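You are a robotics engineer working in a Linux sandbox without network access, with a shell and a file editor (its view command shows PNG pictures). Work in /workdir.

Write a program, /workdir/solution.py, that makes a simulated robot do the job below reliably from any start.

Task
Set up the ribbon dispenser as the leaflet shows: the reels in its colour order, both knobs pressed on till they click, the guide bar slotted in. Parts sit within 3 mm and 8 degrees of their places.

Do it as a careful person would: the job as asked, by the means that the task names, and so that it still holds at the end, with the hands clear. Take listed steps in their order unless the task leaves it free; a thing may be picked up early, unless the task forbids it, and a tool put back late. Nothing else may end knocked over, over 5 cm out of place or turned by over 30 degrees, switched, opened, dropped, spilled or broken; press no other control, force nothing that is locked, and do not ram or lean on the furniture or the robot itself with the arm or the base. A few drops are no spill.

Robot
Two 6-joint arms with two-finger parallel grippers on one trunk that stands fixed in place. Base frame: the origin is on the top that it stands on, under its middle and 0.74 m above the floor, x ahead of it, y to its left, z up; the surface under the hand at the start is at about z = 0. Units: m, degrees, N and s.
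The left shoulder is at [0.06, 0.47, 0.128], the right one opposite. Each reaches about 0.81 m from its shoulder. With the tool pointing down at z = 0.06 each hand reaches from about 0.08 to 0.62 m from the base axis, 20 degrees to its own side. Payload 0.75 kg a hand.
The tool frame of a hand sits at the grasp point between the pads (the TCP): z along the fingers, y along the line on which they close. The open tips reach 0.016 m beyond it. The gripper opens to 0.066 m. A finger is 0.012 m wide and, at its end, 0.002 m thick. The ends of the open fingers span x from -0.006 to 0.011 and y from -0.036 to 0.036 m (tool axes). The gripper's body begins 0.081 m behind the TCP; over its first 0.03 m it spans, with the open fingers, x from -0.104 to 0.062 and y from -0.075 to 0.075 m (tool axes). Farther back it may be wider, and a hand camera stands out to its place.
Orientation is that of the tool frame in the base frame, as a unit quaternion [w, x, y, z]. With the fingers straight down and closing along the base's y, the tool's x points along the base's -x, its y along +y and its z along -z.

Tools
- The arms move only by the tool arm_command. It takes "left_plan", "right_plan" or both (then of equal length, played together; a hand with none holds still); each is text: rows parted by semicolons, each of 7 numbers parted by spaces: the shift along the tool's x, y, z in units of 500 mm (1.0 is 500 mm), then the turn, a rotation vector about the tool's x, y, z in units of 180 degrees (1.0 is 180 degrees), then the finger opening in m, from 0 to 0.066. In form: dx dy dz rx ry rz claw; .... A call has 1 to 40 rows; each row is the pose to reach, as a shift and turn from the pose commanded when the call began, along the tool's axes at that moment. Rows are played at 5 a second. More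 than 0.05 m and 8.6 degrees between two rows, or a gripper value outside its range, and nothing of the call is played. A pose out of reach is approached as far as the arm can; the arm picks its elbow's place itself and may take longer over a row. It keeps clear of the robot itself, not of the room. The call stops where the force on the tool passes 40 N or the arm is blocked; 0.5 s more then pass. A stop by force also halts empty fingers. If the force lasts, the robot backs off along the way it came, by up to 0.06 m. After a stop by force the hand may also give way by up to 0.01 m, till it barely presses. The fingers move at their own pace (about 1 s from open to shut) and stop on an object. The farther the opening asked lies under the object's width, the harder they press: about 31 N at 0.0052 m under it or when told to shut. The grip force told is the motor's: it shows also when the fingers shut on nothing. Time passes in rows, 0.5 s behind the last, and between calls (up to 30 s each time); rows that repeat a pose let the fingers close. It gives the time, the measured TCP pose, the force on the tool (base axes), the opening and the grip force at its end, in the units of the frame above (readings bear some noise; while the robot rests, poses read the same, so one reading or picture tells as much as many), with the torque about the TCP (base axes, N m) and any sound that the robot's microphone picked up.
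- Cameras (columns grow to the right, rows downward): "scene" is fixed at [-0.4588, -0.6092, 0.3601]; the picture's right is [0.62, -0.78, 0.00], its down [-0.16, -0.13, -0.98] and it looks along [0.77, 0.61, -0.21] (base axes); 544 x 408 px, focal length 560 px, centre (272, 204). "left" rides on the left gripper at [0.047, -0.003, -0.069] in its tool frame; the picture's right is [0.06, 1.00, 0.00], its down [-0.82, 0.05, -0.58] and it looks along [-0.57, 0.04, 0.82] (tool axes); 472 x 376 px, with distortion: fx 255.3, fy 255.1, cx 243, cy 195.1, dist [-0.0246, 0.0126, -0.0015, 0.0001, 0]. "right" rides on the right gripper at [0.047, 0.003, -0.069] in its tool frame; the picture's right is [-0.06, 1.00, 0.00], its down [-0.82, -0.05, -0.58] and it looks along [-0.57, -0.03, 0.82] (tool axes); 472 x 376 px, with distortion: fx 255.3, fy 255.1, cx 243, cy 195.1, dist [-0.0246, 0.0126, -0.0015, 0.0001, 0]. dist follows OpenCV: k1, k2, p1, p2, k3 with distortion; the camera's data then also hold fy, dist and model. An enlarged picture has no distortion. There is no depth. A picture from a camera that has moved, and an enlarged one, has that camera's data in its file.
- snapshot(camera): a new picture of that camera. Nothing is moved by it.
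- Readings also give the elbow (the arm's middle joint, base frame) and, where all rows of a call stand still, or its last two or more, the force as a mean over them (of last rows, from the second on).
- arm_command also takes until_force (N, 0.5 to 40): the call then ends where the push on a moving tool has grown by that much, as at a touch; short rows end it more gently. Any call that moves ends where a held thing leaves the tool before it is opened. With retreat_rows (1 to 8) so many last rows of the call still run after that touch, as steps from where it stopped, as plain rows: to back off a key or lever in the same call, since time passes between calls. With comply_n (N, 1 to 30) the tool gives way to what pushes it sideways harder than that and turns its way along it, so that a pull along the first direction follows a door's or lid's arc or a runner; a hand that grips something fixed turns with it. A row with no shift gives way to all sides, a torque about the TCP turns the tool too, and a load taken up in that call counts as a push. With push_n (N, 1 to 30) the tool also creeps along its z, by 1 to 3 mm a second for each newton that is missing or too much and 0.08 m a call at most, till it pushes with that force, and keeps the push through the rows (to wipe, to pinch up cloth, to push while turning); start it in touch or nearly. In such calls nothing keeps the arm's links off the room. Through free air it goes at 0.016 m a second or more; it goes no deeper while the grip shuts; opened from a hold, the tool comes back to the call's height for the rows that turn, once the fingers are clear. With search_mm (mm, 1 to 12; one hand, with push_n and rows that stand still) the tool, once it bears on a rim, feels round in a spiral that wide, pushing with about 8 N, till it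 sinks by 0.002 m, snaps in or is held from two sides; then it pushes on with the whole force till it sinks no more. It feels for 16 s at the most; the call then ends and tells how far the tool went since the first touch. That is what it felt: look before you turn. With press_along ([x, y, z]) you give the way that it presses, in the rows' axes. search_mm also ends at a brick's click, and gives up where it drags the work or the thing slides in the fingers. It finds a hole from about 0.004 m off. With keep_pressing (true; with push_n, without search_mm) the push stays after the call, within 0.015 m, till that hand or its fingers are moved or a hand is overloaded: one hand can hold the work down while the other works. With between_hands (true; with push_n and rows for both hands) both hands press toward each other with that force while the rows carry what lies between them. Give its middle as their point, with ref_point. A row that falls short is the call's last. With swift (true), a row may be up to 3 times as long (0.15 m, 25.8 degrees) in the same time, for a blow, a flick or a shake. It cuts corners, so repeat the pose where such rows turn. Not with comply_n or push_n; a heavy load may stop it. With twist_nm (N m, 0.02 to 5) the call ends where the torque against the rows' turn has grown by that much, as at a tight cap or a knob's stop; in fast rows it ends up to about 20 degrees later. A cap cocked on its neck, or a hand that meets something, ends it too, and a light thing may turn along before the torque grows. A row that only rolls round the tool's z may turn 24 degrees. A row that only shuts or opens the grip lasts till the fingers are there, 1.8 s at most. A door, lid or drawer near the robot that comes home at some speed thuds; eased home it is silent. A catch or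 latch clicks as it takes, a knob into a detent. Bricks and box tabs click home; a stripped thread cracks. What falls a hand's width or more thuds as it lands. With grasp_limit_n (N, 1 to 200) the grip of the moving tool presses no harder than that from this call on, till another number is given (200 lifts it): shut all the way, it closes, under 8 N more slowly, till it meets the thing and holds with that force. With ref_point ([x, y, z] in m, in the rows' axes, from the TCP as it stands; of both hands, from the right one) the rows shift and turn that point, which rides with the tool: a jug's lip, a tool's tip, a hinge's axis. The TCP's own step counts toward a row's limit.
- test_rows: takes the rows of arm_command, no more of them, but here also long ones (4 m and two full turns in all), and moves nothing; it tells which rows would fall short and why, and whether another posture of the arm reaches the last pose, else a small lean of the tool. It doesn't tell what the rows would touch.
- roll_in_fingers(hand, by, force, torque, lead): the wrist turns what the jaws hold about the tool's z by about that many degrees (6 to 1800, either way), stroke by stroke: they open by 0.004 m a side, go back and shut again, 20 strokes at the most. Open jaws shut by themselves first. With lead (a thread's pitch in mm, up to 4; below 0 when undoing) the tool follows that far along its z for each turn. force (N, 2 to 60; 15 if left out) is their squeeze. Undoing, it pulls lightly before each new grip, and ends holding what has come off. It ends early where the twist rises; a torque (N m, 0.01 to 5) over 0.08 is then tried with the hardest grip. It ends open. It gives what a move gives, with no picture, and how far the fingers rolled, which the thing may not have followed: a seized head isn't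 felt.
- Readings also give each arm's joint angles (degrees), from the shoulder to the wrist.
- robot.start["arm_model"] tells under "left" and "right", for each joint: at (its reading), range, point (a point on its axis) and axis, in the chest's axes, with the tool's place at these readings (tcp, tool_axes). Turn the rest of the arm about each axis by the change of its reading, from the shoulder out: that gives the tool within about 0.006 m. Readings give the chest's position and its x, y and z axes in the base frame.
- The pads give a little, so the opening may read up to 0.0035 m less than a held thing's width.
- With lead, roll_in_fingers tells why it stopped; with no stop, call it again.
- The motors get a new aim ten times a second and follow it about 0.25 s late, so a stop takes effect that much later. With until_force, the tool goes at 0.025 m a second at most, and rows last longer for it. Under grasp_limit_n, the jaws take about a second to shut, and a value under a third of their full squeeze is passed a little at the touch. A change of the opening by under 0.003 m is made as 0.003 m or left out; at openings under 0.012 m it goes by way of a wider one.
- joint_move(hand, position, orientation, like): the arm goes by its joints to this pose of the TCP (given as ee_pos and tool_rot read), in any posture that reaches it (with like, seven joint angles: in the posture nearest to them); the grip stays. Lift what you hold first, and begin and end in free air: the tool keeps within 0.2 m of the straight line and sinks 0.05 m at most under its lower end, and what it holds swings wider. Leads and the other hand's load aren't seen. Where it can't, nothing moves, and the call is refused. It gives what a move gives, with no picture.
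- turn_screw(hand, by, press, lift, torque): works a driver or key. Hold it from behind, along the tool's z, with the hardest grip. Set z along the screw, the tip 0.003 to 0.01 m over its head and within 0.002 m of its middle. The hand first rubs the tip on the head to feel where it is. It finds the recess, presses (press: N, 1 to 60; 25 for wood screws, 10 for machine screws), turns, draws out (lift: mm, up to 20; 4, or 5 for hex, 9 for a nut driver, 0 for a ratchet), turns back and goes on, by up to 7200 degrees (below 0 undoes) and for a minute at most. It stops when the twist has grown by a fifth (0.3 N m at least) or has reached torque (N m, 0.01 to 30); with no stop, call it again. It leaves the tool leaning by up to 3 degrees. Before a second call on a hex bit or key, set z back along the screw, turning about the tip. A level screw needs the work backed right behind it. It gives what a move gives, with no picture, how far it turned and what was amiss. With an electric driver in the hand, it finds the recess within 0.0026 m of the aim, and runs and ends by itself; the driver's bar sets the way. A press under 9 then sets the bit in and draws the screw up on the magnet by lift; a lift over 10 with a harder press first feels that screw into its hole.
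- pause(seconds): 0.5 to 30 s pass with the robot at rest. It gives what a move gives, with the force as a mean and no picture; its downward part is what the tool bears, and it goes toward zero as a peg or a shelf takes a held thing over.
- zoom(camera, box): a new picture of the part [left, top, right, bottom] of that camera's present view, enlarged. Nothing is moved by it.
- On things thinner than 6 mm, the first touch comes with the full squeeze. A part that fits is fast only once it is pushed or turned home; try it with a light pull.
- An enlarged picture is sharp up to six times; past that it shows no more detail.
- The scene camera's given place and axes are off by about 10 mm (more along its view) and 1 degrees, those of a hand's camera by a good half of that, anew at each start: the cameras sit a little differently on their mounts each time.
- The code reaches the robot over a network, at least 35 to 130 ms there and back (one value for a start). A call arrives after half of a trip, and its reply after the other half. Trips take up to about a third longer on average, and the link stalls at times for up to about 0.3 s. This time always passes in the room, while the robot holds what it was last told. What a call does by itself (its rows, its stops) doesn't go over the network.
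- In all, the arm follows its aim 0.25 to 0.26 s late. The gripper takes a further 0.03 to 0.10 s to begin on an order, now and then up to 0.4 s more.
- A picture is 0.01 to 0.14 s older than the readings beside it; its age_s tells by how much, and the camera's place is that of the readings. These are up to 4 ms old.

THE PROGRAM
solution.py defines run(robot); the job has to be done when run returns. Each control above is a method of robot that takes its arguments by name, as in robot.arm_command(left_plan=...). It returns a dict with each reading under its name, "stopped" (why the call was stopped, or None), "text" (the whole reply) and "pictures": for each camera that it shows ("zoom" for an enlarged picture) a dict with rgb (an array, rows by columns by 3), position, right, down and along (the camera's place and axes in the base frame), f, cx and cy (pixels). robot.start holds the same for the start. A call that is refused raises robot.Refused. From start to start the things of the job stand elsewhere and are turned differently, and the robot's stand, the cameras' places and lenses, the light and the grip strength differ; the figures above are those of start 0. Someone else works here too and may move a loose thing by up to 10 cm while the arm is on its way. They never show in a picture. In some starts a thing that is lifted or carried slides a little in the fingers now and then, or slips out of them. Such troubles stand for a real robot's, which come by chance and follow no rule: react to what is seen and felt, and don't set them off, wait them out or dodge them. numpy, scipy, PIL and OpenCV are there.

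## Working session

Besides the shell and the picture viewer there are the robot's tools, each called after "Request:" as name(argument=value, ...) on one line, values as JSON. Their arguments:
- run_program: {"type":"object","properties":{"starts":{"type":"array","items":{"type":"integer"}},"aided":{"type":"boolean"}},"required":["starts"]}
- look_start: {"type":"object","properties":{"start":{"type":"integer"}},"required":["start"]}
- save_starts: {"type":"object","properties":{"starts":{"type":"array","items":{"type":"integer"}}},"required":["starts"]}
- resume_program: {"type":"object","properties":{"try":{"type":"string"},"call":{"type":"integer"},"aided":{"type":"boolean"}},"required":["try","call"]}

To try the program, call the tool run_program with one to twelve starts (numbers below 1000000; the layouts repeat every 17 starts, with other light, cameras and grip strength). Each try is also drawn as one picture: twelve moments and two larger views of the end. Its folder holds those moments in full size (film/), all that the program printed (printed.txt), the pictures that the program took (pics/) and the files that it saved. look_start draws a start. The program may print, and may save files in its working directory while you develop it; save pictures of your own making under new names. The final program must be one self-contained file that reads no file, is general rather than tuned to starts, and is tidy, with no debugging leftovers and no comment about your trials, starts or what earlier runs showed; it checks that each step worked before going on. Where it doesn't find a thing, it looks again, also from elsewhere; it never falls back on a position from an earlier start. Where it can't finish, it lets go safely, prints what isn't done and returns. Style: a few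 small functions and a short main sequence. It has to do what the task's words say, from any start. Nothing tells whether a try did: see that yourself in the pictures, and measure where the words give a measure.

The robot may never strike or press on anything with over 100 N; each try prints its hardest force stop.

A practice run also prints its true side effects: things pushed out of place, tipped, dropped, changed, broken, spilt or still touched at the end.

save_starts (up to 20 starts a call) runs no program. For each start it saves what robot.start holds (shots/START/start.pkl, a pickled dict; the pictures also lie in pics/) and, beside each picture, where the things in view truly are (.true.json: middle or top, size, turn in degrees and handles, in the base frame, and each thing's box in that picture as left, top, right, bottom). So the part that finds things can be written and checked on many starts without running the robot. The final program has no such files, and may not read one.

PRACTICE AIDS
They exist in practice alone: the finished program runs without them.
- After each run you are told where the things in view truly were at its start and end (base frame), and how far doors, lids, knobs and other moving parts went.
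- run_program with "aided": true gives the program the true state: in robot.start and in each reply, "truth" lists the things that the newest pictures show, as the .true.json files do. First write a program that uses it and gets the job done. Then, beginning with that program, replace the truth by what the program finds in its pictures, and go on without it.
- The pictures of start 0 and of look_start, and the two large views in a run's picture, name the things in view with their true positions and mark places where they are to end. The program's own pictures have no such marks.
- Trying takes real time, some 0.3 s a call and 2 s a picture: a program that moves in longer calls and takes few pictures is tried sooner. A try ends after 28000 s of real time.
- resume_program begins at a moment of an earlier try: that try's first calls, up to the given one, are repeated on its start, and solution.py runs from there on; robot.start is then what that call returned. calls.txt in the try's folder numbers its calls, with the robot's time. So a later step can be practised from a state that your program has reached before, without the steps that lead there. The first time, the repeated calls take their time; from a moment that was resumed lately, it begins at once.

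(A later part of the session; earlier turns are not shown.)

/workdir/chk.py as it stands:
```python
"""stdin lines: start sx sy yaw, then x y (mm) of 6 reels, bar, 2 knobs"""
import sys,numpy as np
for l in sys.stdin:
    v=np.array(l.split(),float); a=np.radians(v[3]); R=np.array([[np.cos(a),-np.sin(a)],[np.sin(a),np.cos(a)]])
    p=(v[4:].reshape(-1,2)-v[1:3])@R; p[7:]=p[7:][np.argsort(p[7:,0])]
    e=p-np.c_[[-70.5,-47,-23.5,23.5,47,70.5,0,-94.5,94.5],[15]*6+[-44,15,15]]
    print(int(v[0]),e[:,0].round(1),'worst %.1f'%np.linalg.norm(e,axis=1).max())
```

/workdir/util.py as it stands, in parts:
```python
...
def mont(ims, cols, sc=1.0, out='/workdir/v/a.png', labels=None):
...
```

Request:
run_program(starts=[128,129,130,131,132,133,134,135,136,137,138,139])

```text
start 128: the program ran to its end; ended at 635 s after 485 calls; force stops 0; side effects: none; picture: runs/027_start128/film.png
truly, at the start (base frame, m): dispenser stand middle [0.333, 0.063, 0.051], turned -52.0 degrees; ribbon reel middle [0.423, 0.491, 0.042], turned 111.0 degrees; ribbon reel middle [0.444, -0.314, 0.042], turned -18.0 degrees; ribbon reel middle [0.478, 0.282, 0.042], turned 3.0 degrees; ribbon reel middle [0.336, -0.342, 0.042], turned 177.0 degrees; ribbon reel middle [0.46, 0.361, 0.042], turned -164.0 degrees; ribbon reel middle [0.455, -0.144, 0.042], turned 126.0 degrees; guide bar middle [0.269, -0.234, 0.028], turned -99.0 degrees; end knob middle [0.338, 0.305, 0.029], turned 11.0 degrees; end knob middle [0.335, -0.174, 0.029], turned 171.0 degrees; reel and bar board middle [0.348, -0.246, 0.013], turned -99.0 degrees; ribbon dispenser leaflet middle [0.622, 0.066, 0.133], turned -90.0 degrees; reel board middle [0.349, 0.378, 0.01], turned -79.0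 degrees
truly, at the end (base frame, m): dispenser stand middle [0.333, 0.063, 0.051], turned -52.0 degrees; ribbon reel middle [0.301, 0.128, 0.083], turned 128.0 degrees; ribbon reel middle [0.316, 0.109, 0.083], turned 128.0 degrees; ribbon reel middle [0.331, 0.09, 0.083], turned -52.0 degrees; ribbon reel middle [0.359, 0.054, 0.083], turned -52.0 degrees; ribbon reel middle [0.373, 0.035, 0.083], turned -52.0 degrees; ribbon reel middle [0.388, 0.017, 0.083], turned -52.0 degrees; guide bar middle [0.298, 0.036, 0.045], turned -52.0 degrees; end knob middle [0.287, 0.146, 0.084], turned -142.0 degrees; end knob middle [0.403, -0.003, 0.084], turned 38.0 degrees; reel and bar board middle [0.348, -0.246, 0.013], turned -99.0 degrees; reel board middle [0.348, 0.378, 0.01], turned -79.0 degrees
The dispenser is set up.

start 129: the program ran to its end; ended at 762 s after 590 calls; force stops 0; side effects: none; picture: runs/027_start129/film.png
truly, at the start (base frame, m): dispenser stand middle [0.277, 0.101, 0.051], turned 9.0 degrees; ribbon reel middle [0.296, 0.431, 0.042], turned 32.0 degrees; ribbon reel middle [0.313, -0.252, 0.042], turned 169.0 degrees; ribbon reel middle [0.397, 0.193, 0.023], turned -159.0 degrees; ribbon reel middle [0.413, -0.156, 0.042], turned -37.0 degrees; ribbon reel middle [0.395, 0.53, 0.011], turned -76.0 degrees; ribbon reel middle [0.439, -0.301, 0.042], turned -58.0 degrees; guide bar middle [0.238, -0.203, 0.028], turned -80.0 degrees; end knob middle [0.304, 0.28, 0.029], turned 5.0 degrees; end knob middle [0.281, -0.125, 0.029], turned -170.0 degrees; reel and bar board middle [0.317, -0.19, 0.013], turned -80.0 degrees; ribbon dispenser leaflet middle [0.566, 0.038, 0.133], turned -89.0 degrees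; reel board middle [0.322, 0.352, 0.01], turned -85.0 degrees
truly, at the end (base frame, m): dispenser stand middle [0.276, 0.101, 0.051], turned 9.0 degrees; ribbon reel middle [0.203, 0.104, 0.083], turned -170.0 degrees; ribbon reel middle [0.228, 0.108, 0.083], turned 9.0 degrees; ribbon reel middle [0.25, 0.112, 0.083], turned 9.0 degrees; ribbon reel middle [0.297, 0.119, 0.083], turned -171.0 degrees; ribbon reel middle [0.32, 0.123, 0.083], turned 9.0 degrees; ribbon reel middle [0.344, 0.127, 0.083], turned 9.0 degrees; guide bar middle [0.284, 0.058, 0.045], turned -171.0 degrees; end knob middle [0.367, 0.131, 0.084], turned 99.0 degrees; end knob middle [0.181, 0.1, 0.084], turned 99.0 degrees; reel board middle [0.321, 0.351, 0.01], turned -85.0 degrees; reel and bar board middle [0.316, -0.19, 0.013], turned -80.0 degrees
The dispenser is set up.

start 130: the program ran to its end; ended at 736 s after 527 calls; force stops 0; side effects: none; picture: runs/027_start130/film.png
truly, at the start (base frame, m): dispenser stand middle [0.289, 0.059, 0.051], turned 47.0 degrees; ribbon reel middle [0.356, 0.443, 0.042], turned 46.0 degrees; ribbon reel middle [0.514, -0.35, 0.011], turned -88.0 degrees; ribbon reel middle [0.442, 0.49, 0.042], turned 148.0 degrees; ribbon reel middle [0.659, -0.214, 0.027], turned -87.0 degrees; ribbon reel middle [0.51, 0.204, 0.011], turned 137.0 degrees; ribbon reel middle [0.357, -0.321, 0.042], turned 145.0 degrees; guide bar middle [0.292, -0.254, 0.028], turned -92.0 degrees; end knob middle [0.333, 0.3, 0.029], turned 1.0 degrees; end knob middle [0.35, -0.187, 0.029], turned 178.0 degrees; reel and bar board middle [0.372, -0.257, 0.013], turned -92.0 degrees; ribbon dispenser leaflet middle [0.633,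 0.086, 0.133], turned -90.0 degrees; reel board middle [0.357, 0.37, 0.01], turned -90.0 degrees
truly, at the end (base frame, m): dispenser stand middle [0.288, 0.06, 0.051], turned 47.0 degrees; ribbon reel middle [0.23, 0.019, 0.083], turned -133.0 degrees; ribbon reel middle [0.246, 0.036, 0.083], turned -133.0 degrees; ribbon reel middle [0.261, 0.053, 0.083], turned 47.0 degrees; ribbon reel middle [0.292, 0.086, 0.083], turned -133.0 degrees; ribbon reel middle [0.31, 0.105, 0.083], turned 47.0 degrees; ribbon reel middle [0.326, 0.122, 0.083], turned -133.0 degrees; guide bar middle [0.32, 0.03, 0.045], turned -133.0 degrees; end knob middle [0.341, 0.139, 0.084], turned -43.0 degrees; end knob middle [0.213, 0.001, 0.084], turned 137.0 degrees; reel board middle [0.354, 0.37, 0.01], turned -90.0 degrees; reel and bar board middle [0.372, -0.257, 0.013], turned -92.0 degrees
The dispenser is set up.

start 131: the program ran to its end; ended at 628 s after 474 calls; force stops 0; side effects: none; picture: runs/027_start131/film.png
truly, at the start (base frame, m): dispenser stand middle [0.225, 0.028, 0.051], turned 47.0 degrees; ribbon reel middle [0.416, 0.237, 0.024], turned 149.0 degrees; ribbon reel middle [0.37, -0.266, 0.042], turned -99.0 degrees; ribbon reel middle [0.384, 0.372, 0.041], turned -22.0 degrees; ribbon reel middle [0.367, -0.377, 0.042], turned -42.0 degrees; ribbon reel middle [0.246, 0.436, 0.042], turned -46.0 degrees; ribbon reel middle [0.268, -0.159, 0.042], turned 62.0 degrees; guide bar middle [0.198, -0.287, 0.028], turned -87.0 degrees; end knob middle [0.256, 0.242, 0.029], turned 1.0 degrees; end knob middle [0.25, -0.216, 0.029], turned -178.0 degrees; ribbon dispenser leaflet middle [0.525, 0.015, 0.133], turned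 -90.0 degrees; reel and bar board middle [0.278, -0.284, 0.013], turned -87.0 degrees; reel board middle [0.28, 0.312, 0.01], turned -89.0 degrees
truly, at the end (base frame, m): dispenser stand middle [0.225, 0.028, 0.051], turned 47.0 degrees; ribbon reel middle [0.166, -0.013, 0.083], turned 47.0 degrees; ribbon reel middle [0.182, 0.004, 0.083], turned -133.0 degrees; ribbon reel middle [0.198, 0.021, 0.083], turned -133.0 degrees; ribbon reel middle [0.23, 0.055, 0.083], turned 47.0 degrees; ribbon reel middle [0.246, 0.072, 0.083], turned 47.0 degrees; ribbon reel middle [0.262, 0.089, 0.083], turned 47.0 degrees; guide bar middle [0.257, -0.002, 0.045], turned -133.0 degrees; end knob middle [0.279, 0.107, 0.084], turned -43.0 degrees; end knob middle [0.149, -0.031, 0.084], turned -43.0 degrees; reel and bar board middle [0.278, -0.284, 0.013], turned -88.0 degrees; reel board middle [0.276, 0.312, 0.01], turned -90.0 degrees
The dispenser is set up.

start 132: the program ran to its end; ended at 581 s after 505 calls; force stops 0; side effects: none; picture: runs/027_start132/film.png
truly, at the start (base frame, m): dispenser stand middle [0.315, 0.015, 0.051], turned -90.0 degrees; ribbon reel middle [0.571, 0.372, 0.027], turned -84.0 degrees; ribbon reel middle [0.411, -0.2, 0.042], turned 171.0 degrees; ribbon reel middle [0.41, 0.218, 0.042], turned -65.0 degrees; ribbon reel middle [0.376, -0.356, 0.042], turned -150.0 degrees; ribbon reel middle [0.406, 0.441, 0.042], turned -12.0 degrees; ribbon reel middle [0.327, -0.116, 0.024], turned -90.0 degrees; guide bar middle [0.232, -0.257, 0.028], turned -104.0 degrees; end knob middle [0.282, 0.254, 0.029], turned 3.0 degrees; end knob middle [0.303, -0.204, 0.029], turned 165.0 degrees; reel and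 bar board middle [0.31, -0.277, 0.013], turned -104.0 degrees; ribbon dispenser leaflet middle [0.576, -0.02, 0.133], turned -91.0 degrees; reel board middle [0.304, 0.324, 0.01], turned -88.0 degrees
truly, at the end (base frame, m): dispenser stand middle [0.315, 0.015, 0.051], turned -90.0 degrees; ribbon reel middle [0.33, 0.085, 0.083], turned -90.0 degrees; ribbon reel middle [0.33, 0.063, 0.083], turned -90.0 degrees; ribbon reel middle [0.33, 0.038, 0.083], turned -90.0 degrees; ribbon reel middle [0.33, -0.008, 0.083], turned -90.0 degrees; ribbon reel middle [0.33, -0.032, 0.083], turned -90.0 degrees; ribbon reel middle [0.33, -0.055, 0.083], turned -91.0 degrees; guide bar middle [0.271, 0.016, 0.045], turned -90.0 degrees; end knob middle [0.33, 0.11, 0.084], turned 180.0 degrees; end knob middle [0.33, -0.079, 0.084], turned 180.0 degrees; reel and bar board middle [0.309, -0.277, 0.013], turned -104.0 degrees; reel board middle [0.304, 0.324, 0.01], turned -88.0 degrees
The dispenser is set up.

start 133: the program ran to its end; ended at 860 s after 690 calls; force stops 0; side effects: none; picture: runs/027_start133/film.png
truly, at the start (base frame, m): dispenser stand middle [0.219, 0.066, 0.051], turned -69.0 degrees; ribbon reel middle [0.428, 0.479, 0.011], turned -40.0 degrees; ribbon reel middle [0.357, -0.354, 0.042], turned 100.0 degrees; ribbon reel middle [0.228, 0.468, 0.042], turned 152.0 degrees; ribbon reel middle [0.506, -0.29, 0.027], turned 92.0 degrees; ribbon reel middle [0.239, 0.241, 0.042], turned 97.0 degrees; ribbon reel middle [0.357, -0.123, 0.042], turned 23.0 degrees; guide bar middle [0.181, -0.239, 0.028], turned -92.0 degrees; end knob middle [0.239, -0.172, 0.029], turned 177.0 degrees; ribbon dispenser leaflet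 middle [0.512, 0.13, 0.133], turned -87.0 degrees; reel and bar board middle [0.261, -0.243, 0.013], turned -92.0 degrees; reel board middle [0.271, 0.355, 0.01], turned -92.0 degrees
truly, at the end (base frame, m): dispenser stand middle [0.217, 0.069, 0.051], turned -68.0 degrees; ribbon reel middle [0.206, 0.139, 0.083], turned 112.0 degrees; ribbon reel middle [0.215, 0.117, 0.083], turned 112.0 degrees; ribbon reel middle [0.223, 0.096, 0.083], turned 112.0 degrees; ribbon reel middle [0.239, 0.054, 0.083], turned 112.0 degrees; ribbon reel middle [0.248, 0.032, 0.083], turned 112.0 degrees; ribbon reel middle [0.257, 0.01, 0.083], turned -68.0 degrees; guide bar middle [0.176, 0.053, 0.045], turned -68.0 degrees; end knob middle [0.197, 0.163, 0.084], turned 22.0 degrees; end knob middle [0.266, -0.013, 0.084], turned -159.0 degrees; reel board middle [0.271, 0.355, 0.01], turned -92.0 degrees; reel and bar board middle [0.261, -0.243, 0.013], turned -92.0 degrees; ribbon dispenser leaflet middle [0.512, 0.13, 0.133], turned -87.0 degrees
Trying again: the knob has not been found
Trying again: something is in the way of the left hand
The dispenser is set up.

start 134: the program ran to its end; ended at 600 s after 441 calls; force stops 0; side effects: none; picture: runs/027_start134/film.png
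truly, at the start (base frame, m): dispenser stand middle [0.257, 0.053, 0.051], turned -4.0 degrees; ribbon reel middle [0.392, 0.136, 0.011], turned -86.0 degrees; ribbon reel middle [0.395, -0.125, 0.011], turned -94.0 degrees; ribbon reel middle [0.428, 0.335, 0.042], turned -105.0 degrees; ribbon reel middle [0.589, -0.359, 0.027], turned 87.0 degrees; ribbon reel middle [0.3, 0.438, 0.042], turned 132.0 degrees; ribbon reel middle [0.367, -0.31, 0.043], turned -69.0 degrees; guide bar middle [0.244, -0.31, 0.028], turned -88.0 degrees; end knob middle [0.297, 0.237, 0.029], turned 1.0 degrees; end knob middle [0.296, -0.239, 0.029], turned -178.0 degrees; reel and bar board middle [0.324, -0.307, 0.013], turned -88.0 degrees; ribbon dispenser leaflet middle [0.572, -0.022, 0.133], turned -92.0 degrees; reel board middle [0.321, 0.307, 0.01], turned -89.0 degrees
truly, at the end (base frame, m): dispenser stand middle [0.257, 0.052, 0.051], turned -4.0 degrees; ribbon reel middle [0.187, 0.072, 0.083], turned 176.0 degrees; ribbon reel middle [0.211, 0.07, 0.083], turned -4.0 degrees; ribbon reel middle [0.234, 0.068, 0.083], turned -4.0 degrees; ribbon reel middle [0.281, 0.065, 0.083], turned -4.0 degrees; ribbon reel middle [0.305, 0.063, 0.083], turned 175.0 degrees; ribbon reel middle [0.328, 0.061, 0.083], turned 176.0 degrees; guide bar middle [0.254, 0.008, 0.045], turned 176.0 degrees; end knob middle [0.164, 0.074, 0.084], turned -94.0 degrees; end knob middle [0.352, 0.059, 0.084], turned 86.0 degrees; reel and bar board middle [0.323, -0.307, 0.013], turned -88.0 degrees; reel board middle [0.32, 0.307, 0.01], turned -90.0 degrees
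The dispenser is set up.

start 135: the program ran to its end; ended at 841 s after 666 calls; force stops 0; side effects: none; picture: runs/027_start135/film.png
truly, at the start (base frame, m): dispenser stand middle [0.271, 0.043, 0.051], turned 8.0 degrees; ribbon reel middle [0.306, 0.526, 0.011], turned -131.0 degrees; ribbon reel middle [0.412, -0.157, 0.021], turned -157.0 degrees; ribbon reel middle [0.405, 0.222, 0.018], turned 171.0 degrees; ribbon reel middle [0.255, -0.317, 0.042], turned -153.0 degrees; ribbon reel middle [0.259, -0.097, 0.042], turned -1.0 degrees; guide bar middle [0.195, -0.22, 0.028], turned -90.0 degrees; end knob middle [0.247, 0.281, 0.029], turned -2.0 degrees; end knob middle [0.251, -0.15, 0.029], turned 180.0 degrees; reel and bar board middle [0.275, -0.22, 0.013], turned -90.0 degrees; ribbon dispenser leaflet middle [0.525, 0.065, 0.133], turned -90.0 degrees; reel board middle [0.274, 0.349, 0.01], turned -92.0 degrees
truly, at the end (base frame, m): dispenser stand middle [0.27, 0.044, 0.051], turned 9.0 degrees; ribbon reel middle [0.197, 0.048, 0.083], turned 9.0 degrees; ribbon reel middle [0.221, 0.052, 0.083], turned -171.0 degrees; ribbon reel middle [0.246, 0.056, 0.083], turned 9.0 degrees; ribbon reel middle [0.291, 0.063, 0.083], turned -171.0 degrees; ribbon reel middle [0.315, 0.066, 0.083], turned -171.0 degrees; ribbon reel middle [0.338, 0.07, 0.083], turned 9.0 degrees; guide bar middle [0.277, 0.001, 0.045], turned -171.0 degrees; end knob middle [0.361, 0.074, 0.084], turned 99.0 degrees; end knob middle [0.174, 0.045, 0.084], turned -81.0 degrees; reel board middle [0.274, 0.349, 0.01], turned -92.0 degrees; reel and bar board middle [0.275, -0.22, 0.013], turned -90.0 degrees
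The dispenser is set up.

start 136: the program ran to its end; ended at 829 s after 621 calls; force stops 0; side effects: none; picture: runs/027_start136/film.png
truly, at the start (base frame, m): dispenser stand middle [0.293, 0.051, 0.051], turned -88.0 degrees; ribbon reel middle [0.375, 0.476, 0.042], turned 132.0 degrees; ribbon reel middle [0.377, -0.143, 0.042], turned -49.0 degrees; ribbon reel middle [0.238, 0.474, 0.042], turned -138.0 degrees; ribbon reel middle [0.3, -0.414, 0.011], turned 129.0 degrees; ribbon reel middle [0.33, 0.387, 0.043], turned -107.0 degrees; ribbon reel middle [0.357, -0.264, 0.042], turned 176.0 degrees; guide bar middle [0.184, -0.219, 0.028], turned -95.0 degrees; end knob middle [0.257, 0.294, 0.029], turned -2.0 degrees; end knob middle [0.245, -0.155, 0.029], turned 175.0 degrees; ribbon dispenser leaflet middle [0.519, 0.061, 0.133], turned -91.0 degrees; reel and bar board middle [0.263, -0.226, 0.013], turned -95.0 degrees; reel board middle [0.285, 0.362, 0.01], turned -93.0 degrees
truly, at the end (base frame, m): dispenser stand middle [0.293, 0.051, 0.051], turned -88.0 degrees; ribbon reel middle [0.305, 0.123, 0.083], turned -88.0 degrees; ribbon reel middle [0.306, 0.098, 0.083], turned -88.0 degrees; ribbon reel middle [0.307, 0.074, 0.083], turned 92.0 degrees; ribbon reel middle [0.309, 0.028, 0.083], turned 92.0 degrees; ribbon reel middle [0.309, 0.005, 0.083], turned 92.0 degrees; ribbon reel middle [0.31, -0.019, 0.083], turned -88.0 degrees; guide bar middle [0.249, 0.05, 0.045], turned -88.0 degrees; end knob middle [0.305, 0.146, 0.084], turned -179.0 degrees; end knob middle [0.311, -0.043, 0.084], turned 2.0 degrees; reel board middle [0.284, 0.362, 0.01], turned -93.0 degrees; reel and bar board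 middle [0.263, -0.226, 0.013], turned -95.0 degrees
Trying again: the guide bar does not sit in the fingers
The dispenser is set up.

start 137: the program ran to its end; ended at 705 s after 519 calls; force stops 0; side effects: none; picture: runs/027_start137/film.png
truly, at the start (base frame, m): dispenser stand middle [0.296, 0.065, 0.051], turned 174.0 degrees; ribbon reel middle [0.39, 0.402, 0.042], turned -51.0 degrees; ribbon reel middle [0.243, -0.304, 0.042], turned -34.0 degrees; ribbon reel middle [0.25, 0.406, 0.042], turned -180.0 degrees; ribbon reel middle [0.253, -0.137, 0.042], turned 65.0 degrees; ribbon reel middle [0.428, 0.295, 0.011], turned -115.0 degrees; ribbon reel middle [0.411, -0.146, 0.021], turned -170.0 degrees; guide bar middle [0.195, -0.27, 0.028], turned -90.0 degrees; end knob middle [0.24, 0.256, 0.029], turned -11.0 degrees; end knob middle [0.251, -0.2, 0.029], turned 180.0 degrees; reel and bar board middle [0.275, -0.27, 0.013], turned -90.0 degrees; ribbon dispenser leaflet middle [0.529, -0.006, 0.133], turned -90.0 degrees; reel board middle [0.277, 0.32, 0.01], turned -101.0 degrees
truly, at the end (base frame, m): dispenser stand middle [0.296, 0.066, 0.051], turned 174.0 degrees; ribbon reel middle [0.363, 0.043, 0.083], turned -6.0 degrees; ribbon reel middle [0.341, 0.046, 0.083], turned -6.0 degrees; ribbon reel middle [0.318, 0.048, 0.083], turned 174.0 degrees; ribbon reel middle [0.271, 0.053, 0.083], turned -6.0 degrees; ribbon reel middle [0.248, 0.056, 0.083], turned -6.0 degrees; ribbon reel middle [0.226, 0.058, 0.083], turned 174.0 degrees; guide bar middle [0.302, 0.109, 0.045], turned -6.0 degrees; end knob middle [0.201, 0.061, 0.084], turned -97.0 degrees; end knob middle [0.389, 0.04, 0.084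], turned 84.0 degrees; reel board middle [0.277, 0.32, 0.01], turned -101.0 degrees; reel and bar board middle [0.274, -0.27, 0.013], turned -90.0 degrees
The dispenser is set up.

start 138: the program ran to its end; ended at 646 s after 530 calls; force stops 0; side effects: none; picture: runs/027_start138/film.png
truly, at the start (base frame, m): dispenser stand middle [0.286, 0.023, 0.051], turned -46.0 degrees; ribbon reel middle [0.293, 0.413, 0.042], turned -75.0 degrees; ribbon reel middle [0.311, -0.328, 0.042], turned -62.0 degrees; ribbon reel middle [0.452, 0.209, 0.011], turned 149.0 degrees; ribbon reel middle [0.315, -0.569, 0.027], turned 172.0 degrees; ribbon reel middle [0.416, 0.379, 0.042], turned 180.0 degrees; ribbon reel middle [0.424, -0.288, 0.042], turned 34.0 degrees; guide bar middle [0.249, -0.257, 0.028], turned -92.0 degrees; end knob middle [0.286, 0.238, 0.029], turned -1.0 degrees; end knob middle [0.307, -0.19, 0.029], turned 177.0 degrees; ribbon dispenser leaflet middle [0.575, 0.042, 0.133], turned -91.0 degrees; reel and bar board middle [0.329, -0.261, 0.013], turned -92.0 degrees; reel board middle [0.312, 0.307, 0.01], turned -91.0 degrees
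truly, at the end (base frame, m): dispenser stand middle [0.283, 0.023, 0.051], turned -47.0 degrees; ribbon reel middle [0.246, 0.085, 0.083], turned -47.0 degrees; ribbon reel middle [0.262, 0.068, 0.083], turned -48.0 degrees; ribbon reel middle [0.279, 0.05, 0.083], turned -47.0 degrees; ribbon reel middle [0.311, 0.016, 0.083], turned -47.0 degrees; ribbon reel middle [0.326, 0.0, 0.083], turned -47.0 degrees; ribbon reel middle [0.342, -0.018, 0.083], turned -47.0 degrees; guide bar middle [0.251, -0.006, 0.045], turned -47.0 degrees; end knob middle [0.23, 0.103, 0.084], turned -137.0 degrees; end knob middle [0.359, -0.036, 0.084], turned -137.0 degrees; reel and bar board middle [0.325, -0.261, 0.013], turned -92.0 degrees; reel board middle [0.312, 0.307, 0.01], turned -91.0 degrees
The dispenser is set up.

start 139: the program ran to its end; ended at 715 s after 517 calls; force stops 0; side effects: none; picture: runs/027_start139/film.png
truly, at the start (base frame, m): dispenser stand middle [0.291, 0.003, 0.051], turned 170.0 degrees; ribbon reel middle [0.414, 0.421, 0.011], turned 36.0 degrees; ribbon reel middle [0.477, -0.413, 0.042], turned 32.0 degrees; ribbon reel middle [0.349, 0.343, 0.042], turned -12.0 degrees; ribbon reel middle [0.373, -0.345, 0.042], turned -179.0 degrees; ribbon reel middle [0.459, 0.243, 0.042], turned 39.0 degrees; ribbon reel middle [0.498, -0.208, 0.024], turned 45.0 degrees; guide bar middle [0.29, -0.306, 0.028], turned -86.0 degrees; end knob middle [0.338, 0.182, 0.029], turned -2.0 degrees; end knob middle [0.34, -0.232, 0.029], turned -176.0 degrees; reel and bar board middle [0.37, -0.299, 0.013], turned -86.0 degrees; reel board middle [0.365, 0.251, 0.01], turned -92.0 degrees; ribbon dispenser leaflet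 middle [0.613, 0.011, 0.133], turned -92.0 degrees
truly, at the end (base frame, m): dispenser stand middle [0.29, 0.002, 0.051], turned 169.0 degrees; ribbon reel middle [0.356, -0.026, 0.083], turned 170.0 degrees; ribbon reel middle [0.334, -0.021, 0.083], turned -11.0 degrees; ribbon reel middle [0.311, -0.017, 0.083], turned -11.0 degrees; ribbon reel middle [0.264, -0.008, 0.083], turned 169.0 degrees; ribbon reel middle [0.242, -0.004, 0.083], turned 170.0 degrees; ribbon reel middle [0.219, 0.0, 0.083], turned 169.0 degrees; guide bar middle [0.299, 0.045, 0.045], turned -11.0 degrees; end knob middle [0.195, 0.005, 0.084], turned -101.0 degrees; end knob middle [0.38, -0.03, 0.084], turned 79.0 degrees; reel board middle [0.363, 0.251, 0.01], turned -92.0 degrees; reel and bar board middle [0.369, -0.299, 0.013], turned -85.0 degrees
Trying again: the red reel is not where it was
The dispenser is set up.
```

```bash
cd /workdir && python3 chk.py <<'EOF' | head -20
128 333 63 -52 301 128 316 109 331 90 359 54 373 35 388 17 298 36 287 146 403 -3
129 276 101 9 203 104 228 108 250 112 297 119 320 123 344 127 284 58 367 131 181 100
130 288 60 47 230 19 246 36 261 53 292 86 310 105 326 122 320 30 341 139 213 1
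131 225 28 47 166 -13 182 4 198 21 230 55 246 72 262 89 257 -2 279 107 149 -31
132 315 15 -90 330 85 330 63 330 38 330 -8 330 -32 330 -55 271 16 330 110 330 -79
133 217 69 -68 206 139 215 117 223 96 239 54 248 32 257 10 176 53 197 163 266 -13
134 257 52 -4 187 72 211 70 234 68 281 65 305 63 328 61 254 8 164 74 352 59
135 270 44 9 197 48 221 52 246 56 291 63 315 66 338 70 277 1 361 74 174 45
136 293 51 -88 305 123 306 98 307 74 309 28 309 5 310 -19 249 50 305 146 311 -43
137 296 66 174 363 43 341 46 318 48 271 53 248 56 226 58 302 109 201 61 389 40
138 283 23 -47 246 85 262 68 279 50 311 16 326 0 342 -18 251 -6 230 103 359 -36
139 290 2 169 356 -26 334 -21 311 -17 264 -8 242 -4 219 0 299 45 195 5 380 -30
EOF
cmp solution.py runs/027_start139/solution.py && echo same; ls runs/027_start128 runs/027_start128/film | head -40; cat pv.py | head -30; cat tr.py | head -20
```

```text
128 [-0.4  0.3  1.  -0.4 -0.3 -0.4 -0.3  0.8  0.6] worst 1.0
129 [-1.1  0.7 -0.5  0.1 -0.1  0.7  1.2  0.5  0.1] worst 1.3
130 [ 1.   0.8 -0.  -1.8  0.9  0.8 -0.1  0.2 -0.6] worst 1.8
131 [ 0.3  0.1 -0.  -0.3 -0.5 -0.7 -0.1 -0.5  0.1] worst 0.8
132 [ 0.5 -1.   0.5 -0.5  0.  -0.5 -1.  -0.5 -0.5] worst 1.0
133 [ 1.5  1.7  0.7 -1.4 -1.1 -0.8 -0.5 -0.1 -0.1] worst 2.1
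134 [-0.7 -0.1 -0.6 -0.5  0.1 -0.3  0.1  0.2 -0.2] worst 1.4
135 [-1.  -0.1  1.7  0.2  0.9  0.7  0.2 -0.2  0.1] worst 1.8
136 [-1.   0.5  1.   0.  -0.5  0.1 -0.5 -0.   0.1] worst 1.1
137 [ 1.5  0.2 -0.3  0.  -0.3 -1.7 -1.5 -0.7 -0.5] worst 1.7
138 [-0.1 -0.2  1.   0.7 -0.9 -0.3 -0.6 -0.2  0.5] worst 1.1
139 [ 0.4 -0.6 -0.7  0.1 -1.  -1.2 -0.6  0.  -0.7] worst 1.3
same
runs/027_start128:
calls.txt
film
film.png
pics
printed.txt
solution.py

runs/027_start128/film:
00_0s.png
01_28s.png
02_54s.png
03_105s.png
04_134s.png
05_166s.png
06_225s.png
07_285s.png
08_361s.png
09_428s.png
10_534s.png
11_635s.png
"""pv.py run start call.. : pictures of a final-build run by call number"""
from util import *
import sys
d=rdir((int(sys.argv[1]),int(sys.argv[2]))); calls=[l.split() for l in open(d+'/calls.txt')]
files=sorted(glob.glob(d+'/pics/*.png')); pc=[c for c in calls if c[3] in('snapshot','zoom')]
files=files[len(files)-len(pc):]; F={int(c[0]):f for c,f in zip(pc,files)}
ks=[k for a in sys.argv[3:] for k in range(int(a.split('-')[0]),int(a.split('-')[-1])+1) if k in F]
print([(k,F[k].split('/')[-1]) for k in ks])
mont([cv2.resize(cv2.imread(F[k])[...,::-1],(340,300),interpolation=cv2.INTER_AREA) for k in ks],4,labels=ks)
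"""tr.py run start c0 c1: camera positions of snapshots in a final-build run"""
from util import *
import sys,json
d=rdir((int(sys.argv[1]),int(sys.argv[2]))); calls=[l.split() for l in open(d+'/calls.txt')]
files=sorted(glob.glob(d+'/pics/*.json')); pc=[c for c in calls if c[3] in('snapshot','zoom')]
for c,f in zip(pc,files[len(files)-len(pc):]):
    if c[3]=='snapshot' and int(sys.argv[3])<=int(c[0])<=int(sys.argv[4]):
        p=np.array(json.load(open(f))['position'])*1000
        if 130<p[2]<185: print('%s%s(%d,%d,%d)'%(c[0],f.split('_')[-1][0],*p),end=' ')
        else: print('.',end=' ')
print()
```

View /workdir/runs/027_start133/film.png

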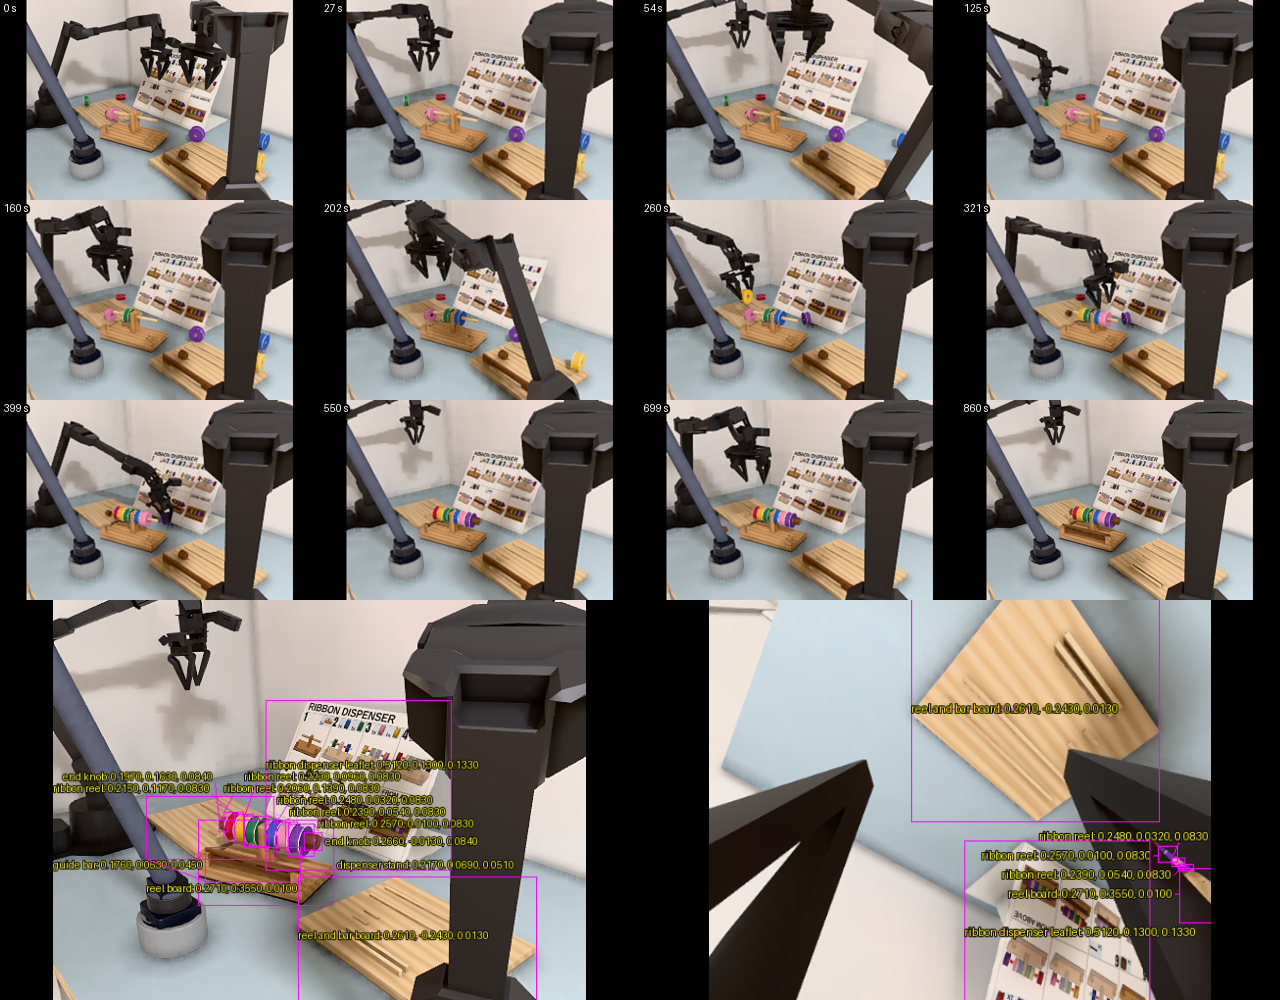

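```bash
cd /workdir && for s in 133 136 139; do echo == $s; grep joint_move runs/027_start$s/calls.txt | cut -c1-50 | head -12; done; python3 tr.py 27 133 300 640 | head -c 3000; awk '{print $1,$2,$4}' runs/027_start133/calls.txt | awk 'NR%20==0' | tr '\n' ';' | head -c 1500
```

```text
== 133
3 3.9 s joint_move
5 7.3 s joint_move
464 546.3 s joint_move
465 547.1 s joint_move
549 669.3 s joint_move
551 673.4 s joint_move
688 856.4 s joint_move
689 857.2 s joint_move
== 136
3 4.0 s joint_move
5 7.6 s joint_move
552 724.5 s joint_move
553 725.5 s joint_move
618 822.1 s joint_move
619 823.0 s joint_move
== 139
3 3.8 s joint_move
5 7.3 s joint_move
220 309.1 s joint_move
222 313.7 s joint_move
515 711.0 s joint_move
517 714.6 s joint_move
. . 309l(320,97,141) . 320l(326,89,136) . 326l(235,11,143) 330l(232,23,144) 333l(229,30,144) 335l(229,30,144) 338l(221,54,144) 341l(219,57,144) . . 352l(166,363,168) 355l(243,365,146) . 364l(242,355,140) . 370l(162,242,145) 374l(166,234,145) 377l(169,228,144) 381l(169,224,144) 383l(169,224,144) 386l(170,222,145) . . 398r(185,-288,174) 401r(243,-257,147) . 409r(242,-249,138) . 415r(307,-111,144) 419r(302,-101,144) 422r(303,-97,143) 426r(304,-95,144) 429r(305,-105,143) 431r(307,-109,144) 435r(302,-97,143) 438r(303,-95,144) 442r(299,-90,143) 444r(299,-90,143) 447r(297,-86,144) . . . . . . . . . . . . . . . . . . . . . . . . . . . 511l(136,299,149) 515l(180,235,154) . 523l(179,215,147) . . 537l(83,338,142) 540l(0,206,153) 543l(88,191,159) . . . . . . . . . . . . 576l(82,341,154) 579l(0,208,163) 583l(170,271,133) . . . 597l(161,246,143) 601l(167,235,144) 604l(161,246,144) 608l(166,235,144) 611l(168,228,145) 615l(168,225,144) 617l(168,225,144) 620l(168,222,144) . 
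20 41.2 snapshot;40 77.2 arm_command;60 125.2 snapshot;80 141.0 arm_command;100 152.8 zoom;120 180.6 arm_command;140 202.0 arm_command;160 236.1 arm_command;180 260.0 zoom;200 273.7 snapshot;220 295.1 snapshot;240 311.2 snapshot;260 335.4 snapshot;280 353.5 arm_command;300 374.5 zoom;320 402.1 snapshot;340 416.5 arm_command;360 439.0 arm_command;380 459.2 arm_command;400 481.5 arm_command;420 495.0 zoom;440 515.5 arm_command;460 542.8 snapshot;480 562.7 snapshot;500 589.5 zoom;520 627.4 arm_command;540 655.1 snapshot;560 685.5 snapshot;580 713.6 zoom;600 737.0 arm_command;620 751.1 snapshot;640 782.7 arm_command;660 813.3 snapshot;680 844.5 arm_command;
```

```bash
cd /workdir && ls runs/027_start133/film | head -14 && python3 -c "
from util import *
fs=sorted(glob.glob('runs/027_start133/film/*.png'))[7:11]
mont([cv2.resize(cv2.imread(f)[150:340,60:340,::-1],None,fx=2.2,fy=2.2,interpolation=cv2.INTER_CUBIC) for f in fs],2,labels=[f.split('/')[-1] for f in fs])
" | head
```

```text
00_0s.png
01_27s.png
02_54s.png
03_125s.png
04_160s.png
05_202s.png
06_260s.png
07_321s.png
08_399s.png
09_550s.png
10_699s.png
11_860s.png
```

View /workdir/v/a.png

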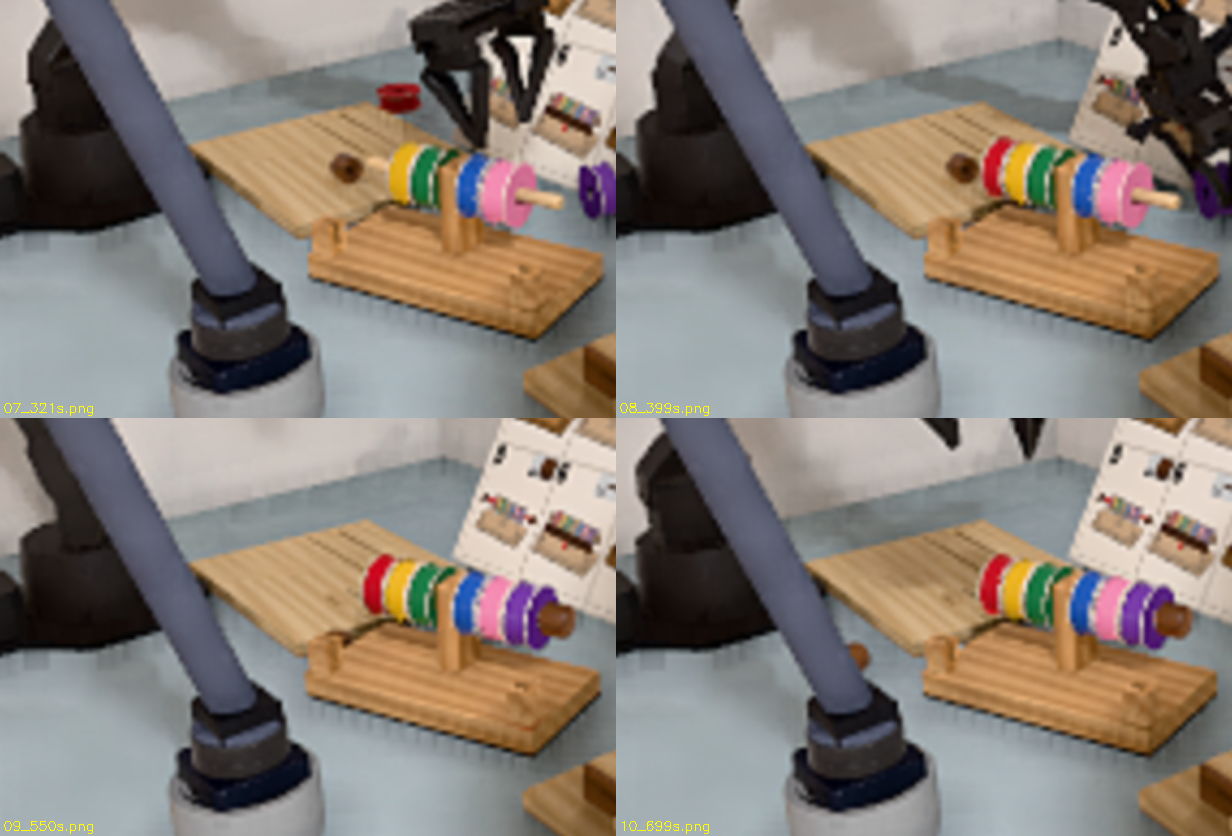

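```bash
cd /workdir && sed -n '364,398p' runs/027_start133/calls.txt | cut -c1-110 | head -40; python3 pv.py 27 133 364-396 | head -c 900
```

```text
364 443.7 s snapshot
365 443.8 s zoom
366 445.7 s arm_command
367 445.8 s snapshot
368 445.9 s zoom
369 448.2 s arm_command
370 448.3 s snapshot
371 448.4 s zoom
372 449.6 s arm_command
373 450.7 s arm_command
374 450.8 s snapshot
375 450.9 s zoom
376 452.6 s arm_command
377 452.7 s snapshot
378 452.8 s zoom
379 457.6 s arm_command
380 459.2 s arm_command
381 459.3 s snapshot
382 459.4 s zoom
383 459.7 s snapshot
384 459.8 s zoom
385 461.0 s arm_command
386 461.1 s snapshot
387 461.2 s zoom
388 462.7 s arm_command
389 464.5 s arm_command
390 468.1 s arm_command
391 468.2 s snapshot
392 468.3 s zoom
393 472.8 s arm_command
394 474.8 s arm_command
395 474.9 s snapshot
396 475.1 s zoom
397 477.0 s arm_command
398 477.2 s snapshot
[(364, '400_left.png'), (365, '401_zoom.png'), (367, '403_left.png'), (368, '404_zoom.png'), (370, '406_left.png'), (371, '407_zoom.png'), (374, '410_left.png'), (375, '411_zoom.png'), (377, '413_left.png'), (378, '414_zoom.png'), (381, '417_left.png'), (382, '418_zoom.png'), (383, '419_left.png'), (384, '420_zoom.png'), (386, '422_left.png'), (387, '423_zoom.png'), (391, '428_left.png'), (392, '429_zoom.png'), (395, '432_right.png'), (396, '433_zoom.png')]
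```

View /workdir/v/a.png

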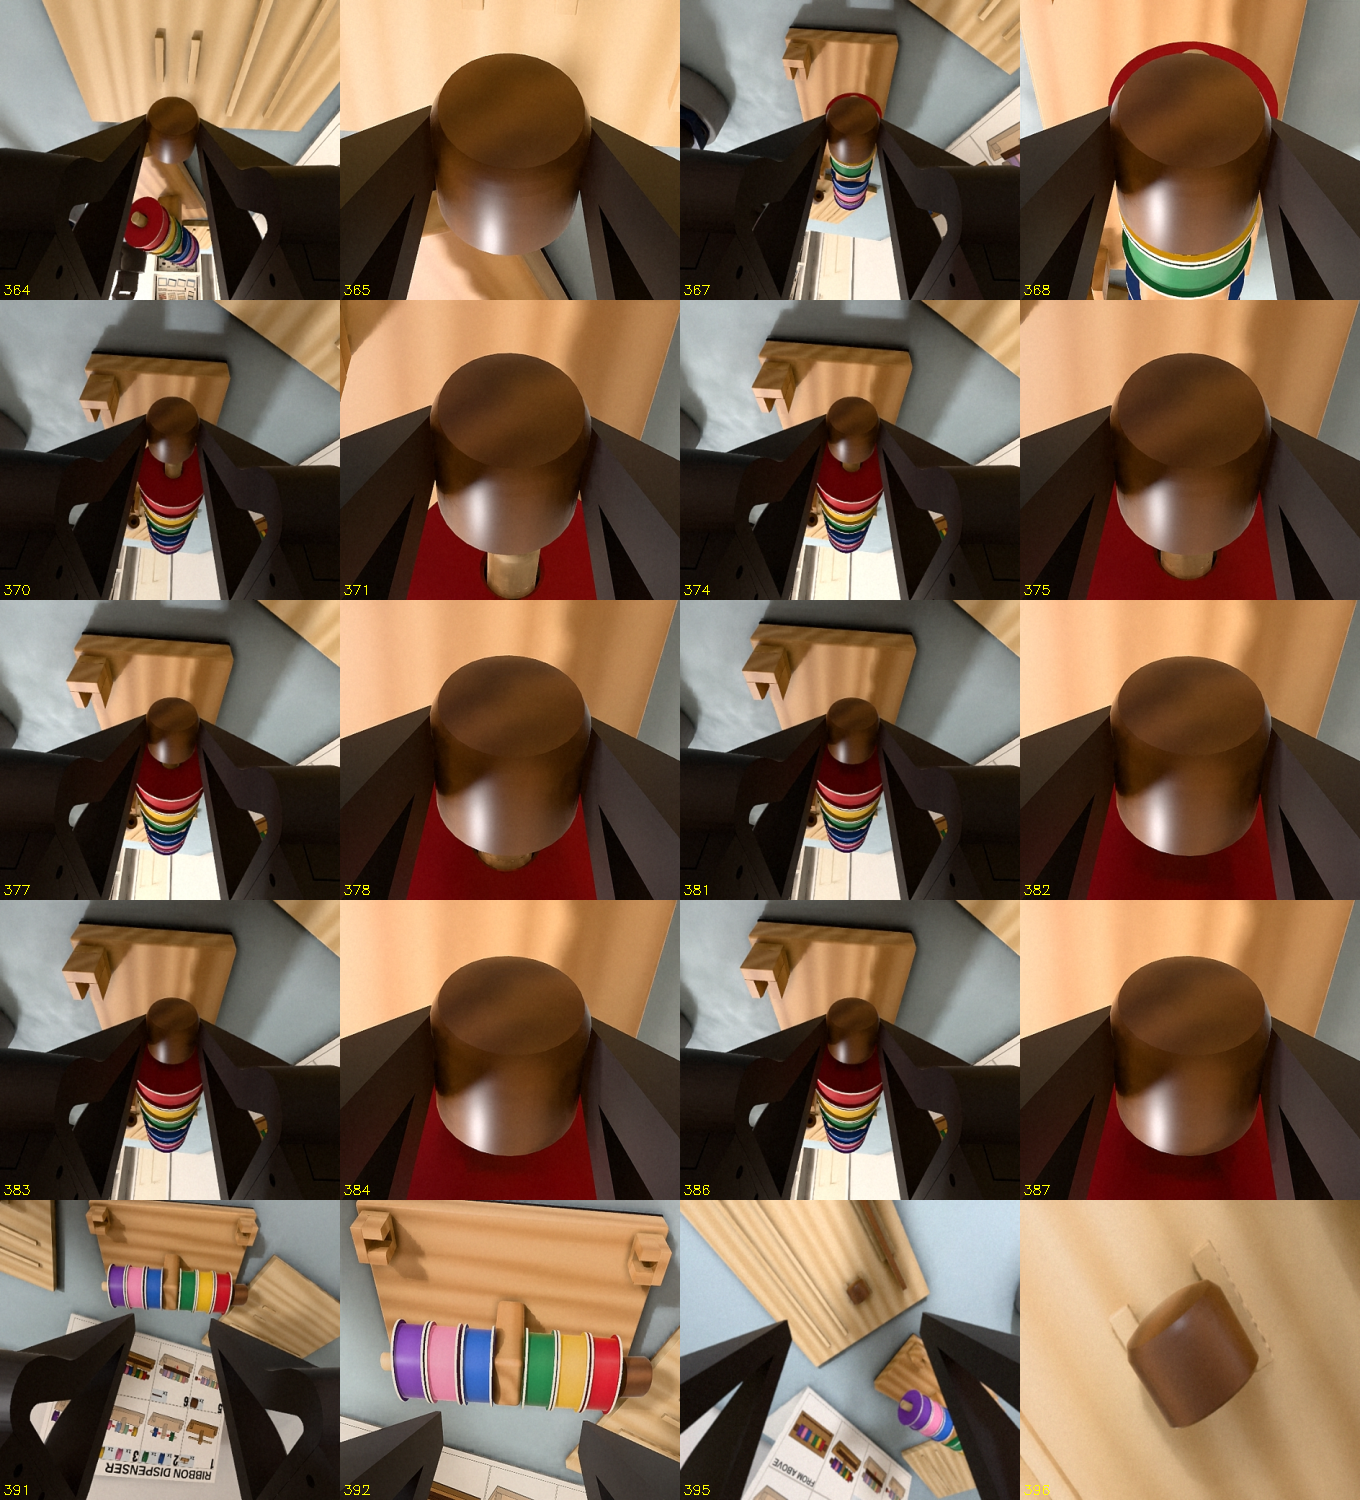

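```bash
cd /workdir && sed -n '412,463p' runs/027_start133/calls.txt | cut -c1-40 | tr '\n' ';' | head -c 1500; echo; python3 pv.py 27 133 412 415 419 420 422 423 426 427 429 431 435 438 439 442 443 444 447 448 452 453 | head -c 300
```

```text
412 490.3 s snapshot;413 490.4 s zoom;414 492.4 s arm_command;415 492.5 s snapshot;416 492.6 s zoom;417 493.8 s arm_command;418 494.8 s arm_command;419 494.9 s snapshot;420 495.0 s zoom;421 496.8 s arm_command;422 496.9 s snapshot;423 496.9 s zoom;424 501.8 s arm_command;425 503.4 s arm_command;426 503.5 s snapshot;427 503.6 s zoom;428 504.8 s arm_command;429 504.9 s snapshot;430 506.1 s arm_command;431 506.2 s snapshot;432 506.3 s zoom;433 507.5 s arm_command;434 508.5 s arm_command;435 508.6 s snapshot;436 508.7 s zoom;437 510.5 s arm_command;438 510.6 s snapshot;439 510.7 s zoom;440 515.5 s arm_command;441 517.1 s arm_command;442 517.2 s snapshot;443 517.3 s zoom;444 517.6 s snapshot;445 517.7 s zoom;446 518.9 s arm_command;447 519.0 s snapshot;448 519.1 s zoom;449 520.6 s arm_command;450 522.4 s arm_command;451 526.0 s arm_command;452 526.1 s snapshot;453 526.2 s zoom;454 532.3 s arm_command;455 534.8 s arm_command;456 534.8 s snapshot;457 534.9 s zoom;458 540.3 s arm_command;459 542.7 s arm_command;460 542.8 s snapshot;461 542.9 s zoom;462 544.2 s arm_command;463 545.4 s arm_command;
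[(412, '449_right.png'), (415, '452_right.png'), (419, '457_right.png'), (420, '458_zoom.png'), (422, '460_right.png'), (423, '461_zoom.png'), (426, '464_right.png'), (427, '465_zoom.png'), (429, '467_right.png'), (431, '469_right.png'), (435, '473_right.png'), (438, '476_right.png'), (439, '477_zoo
```

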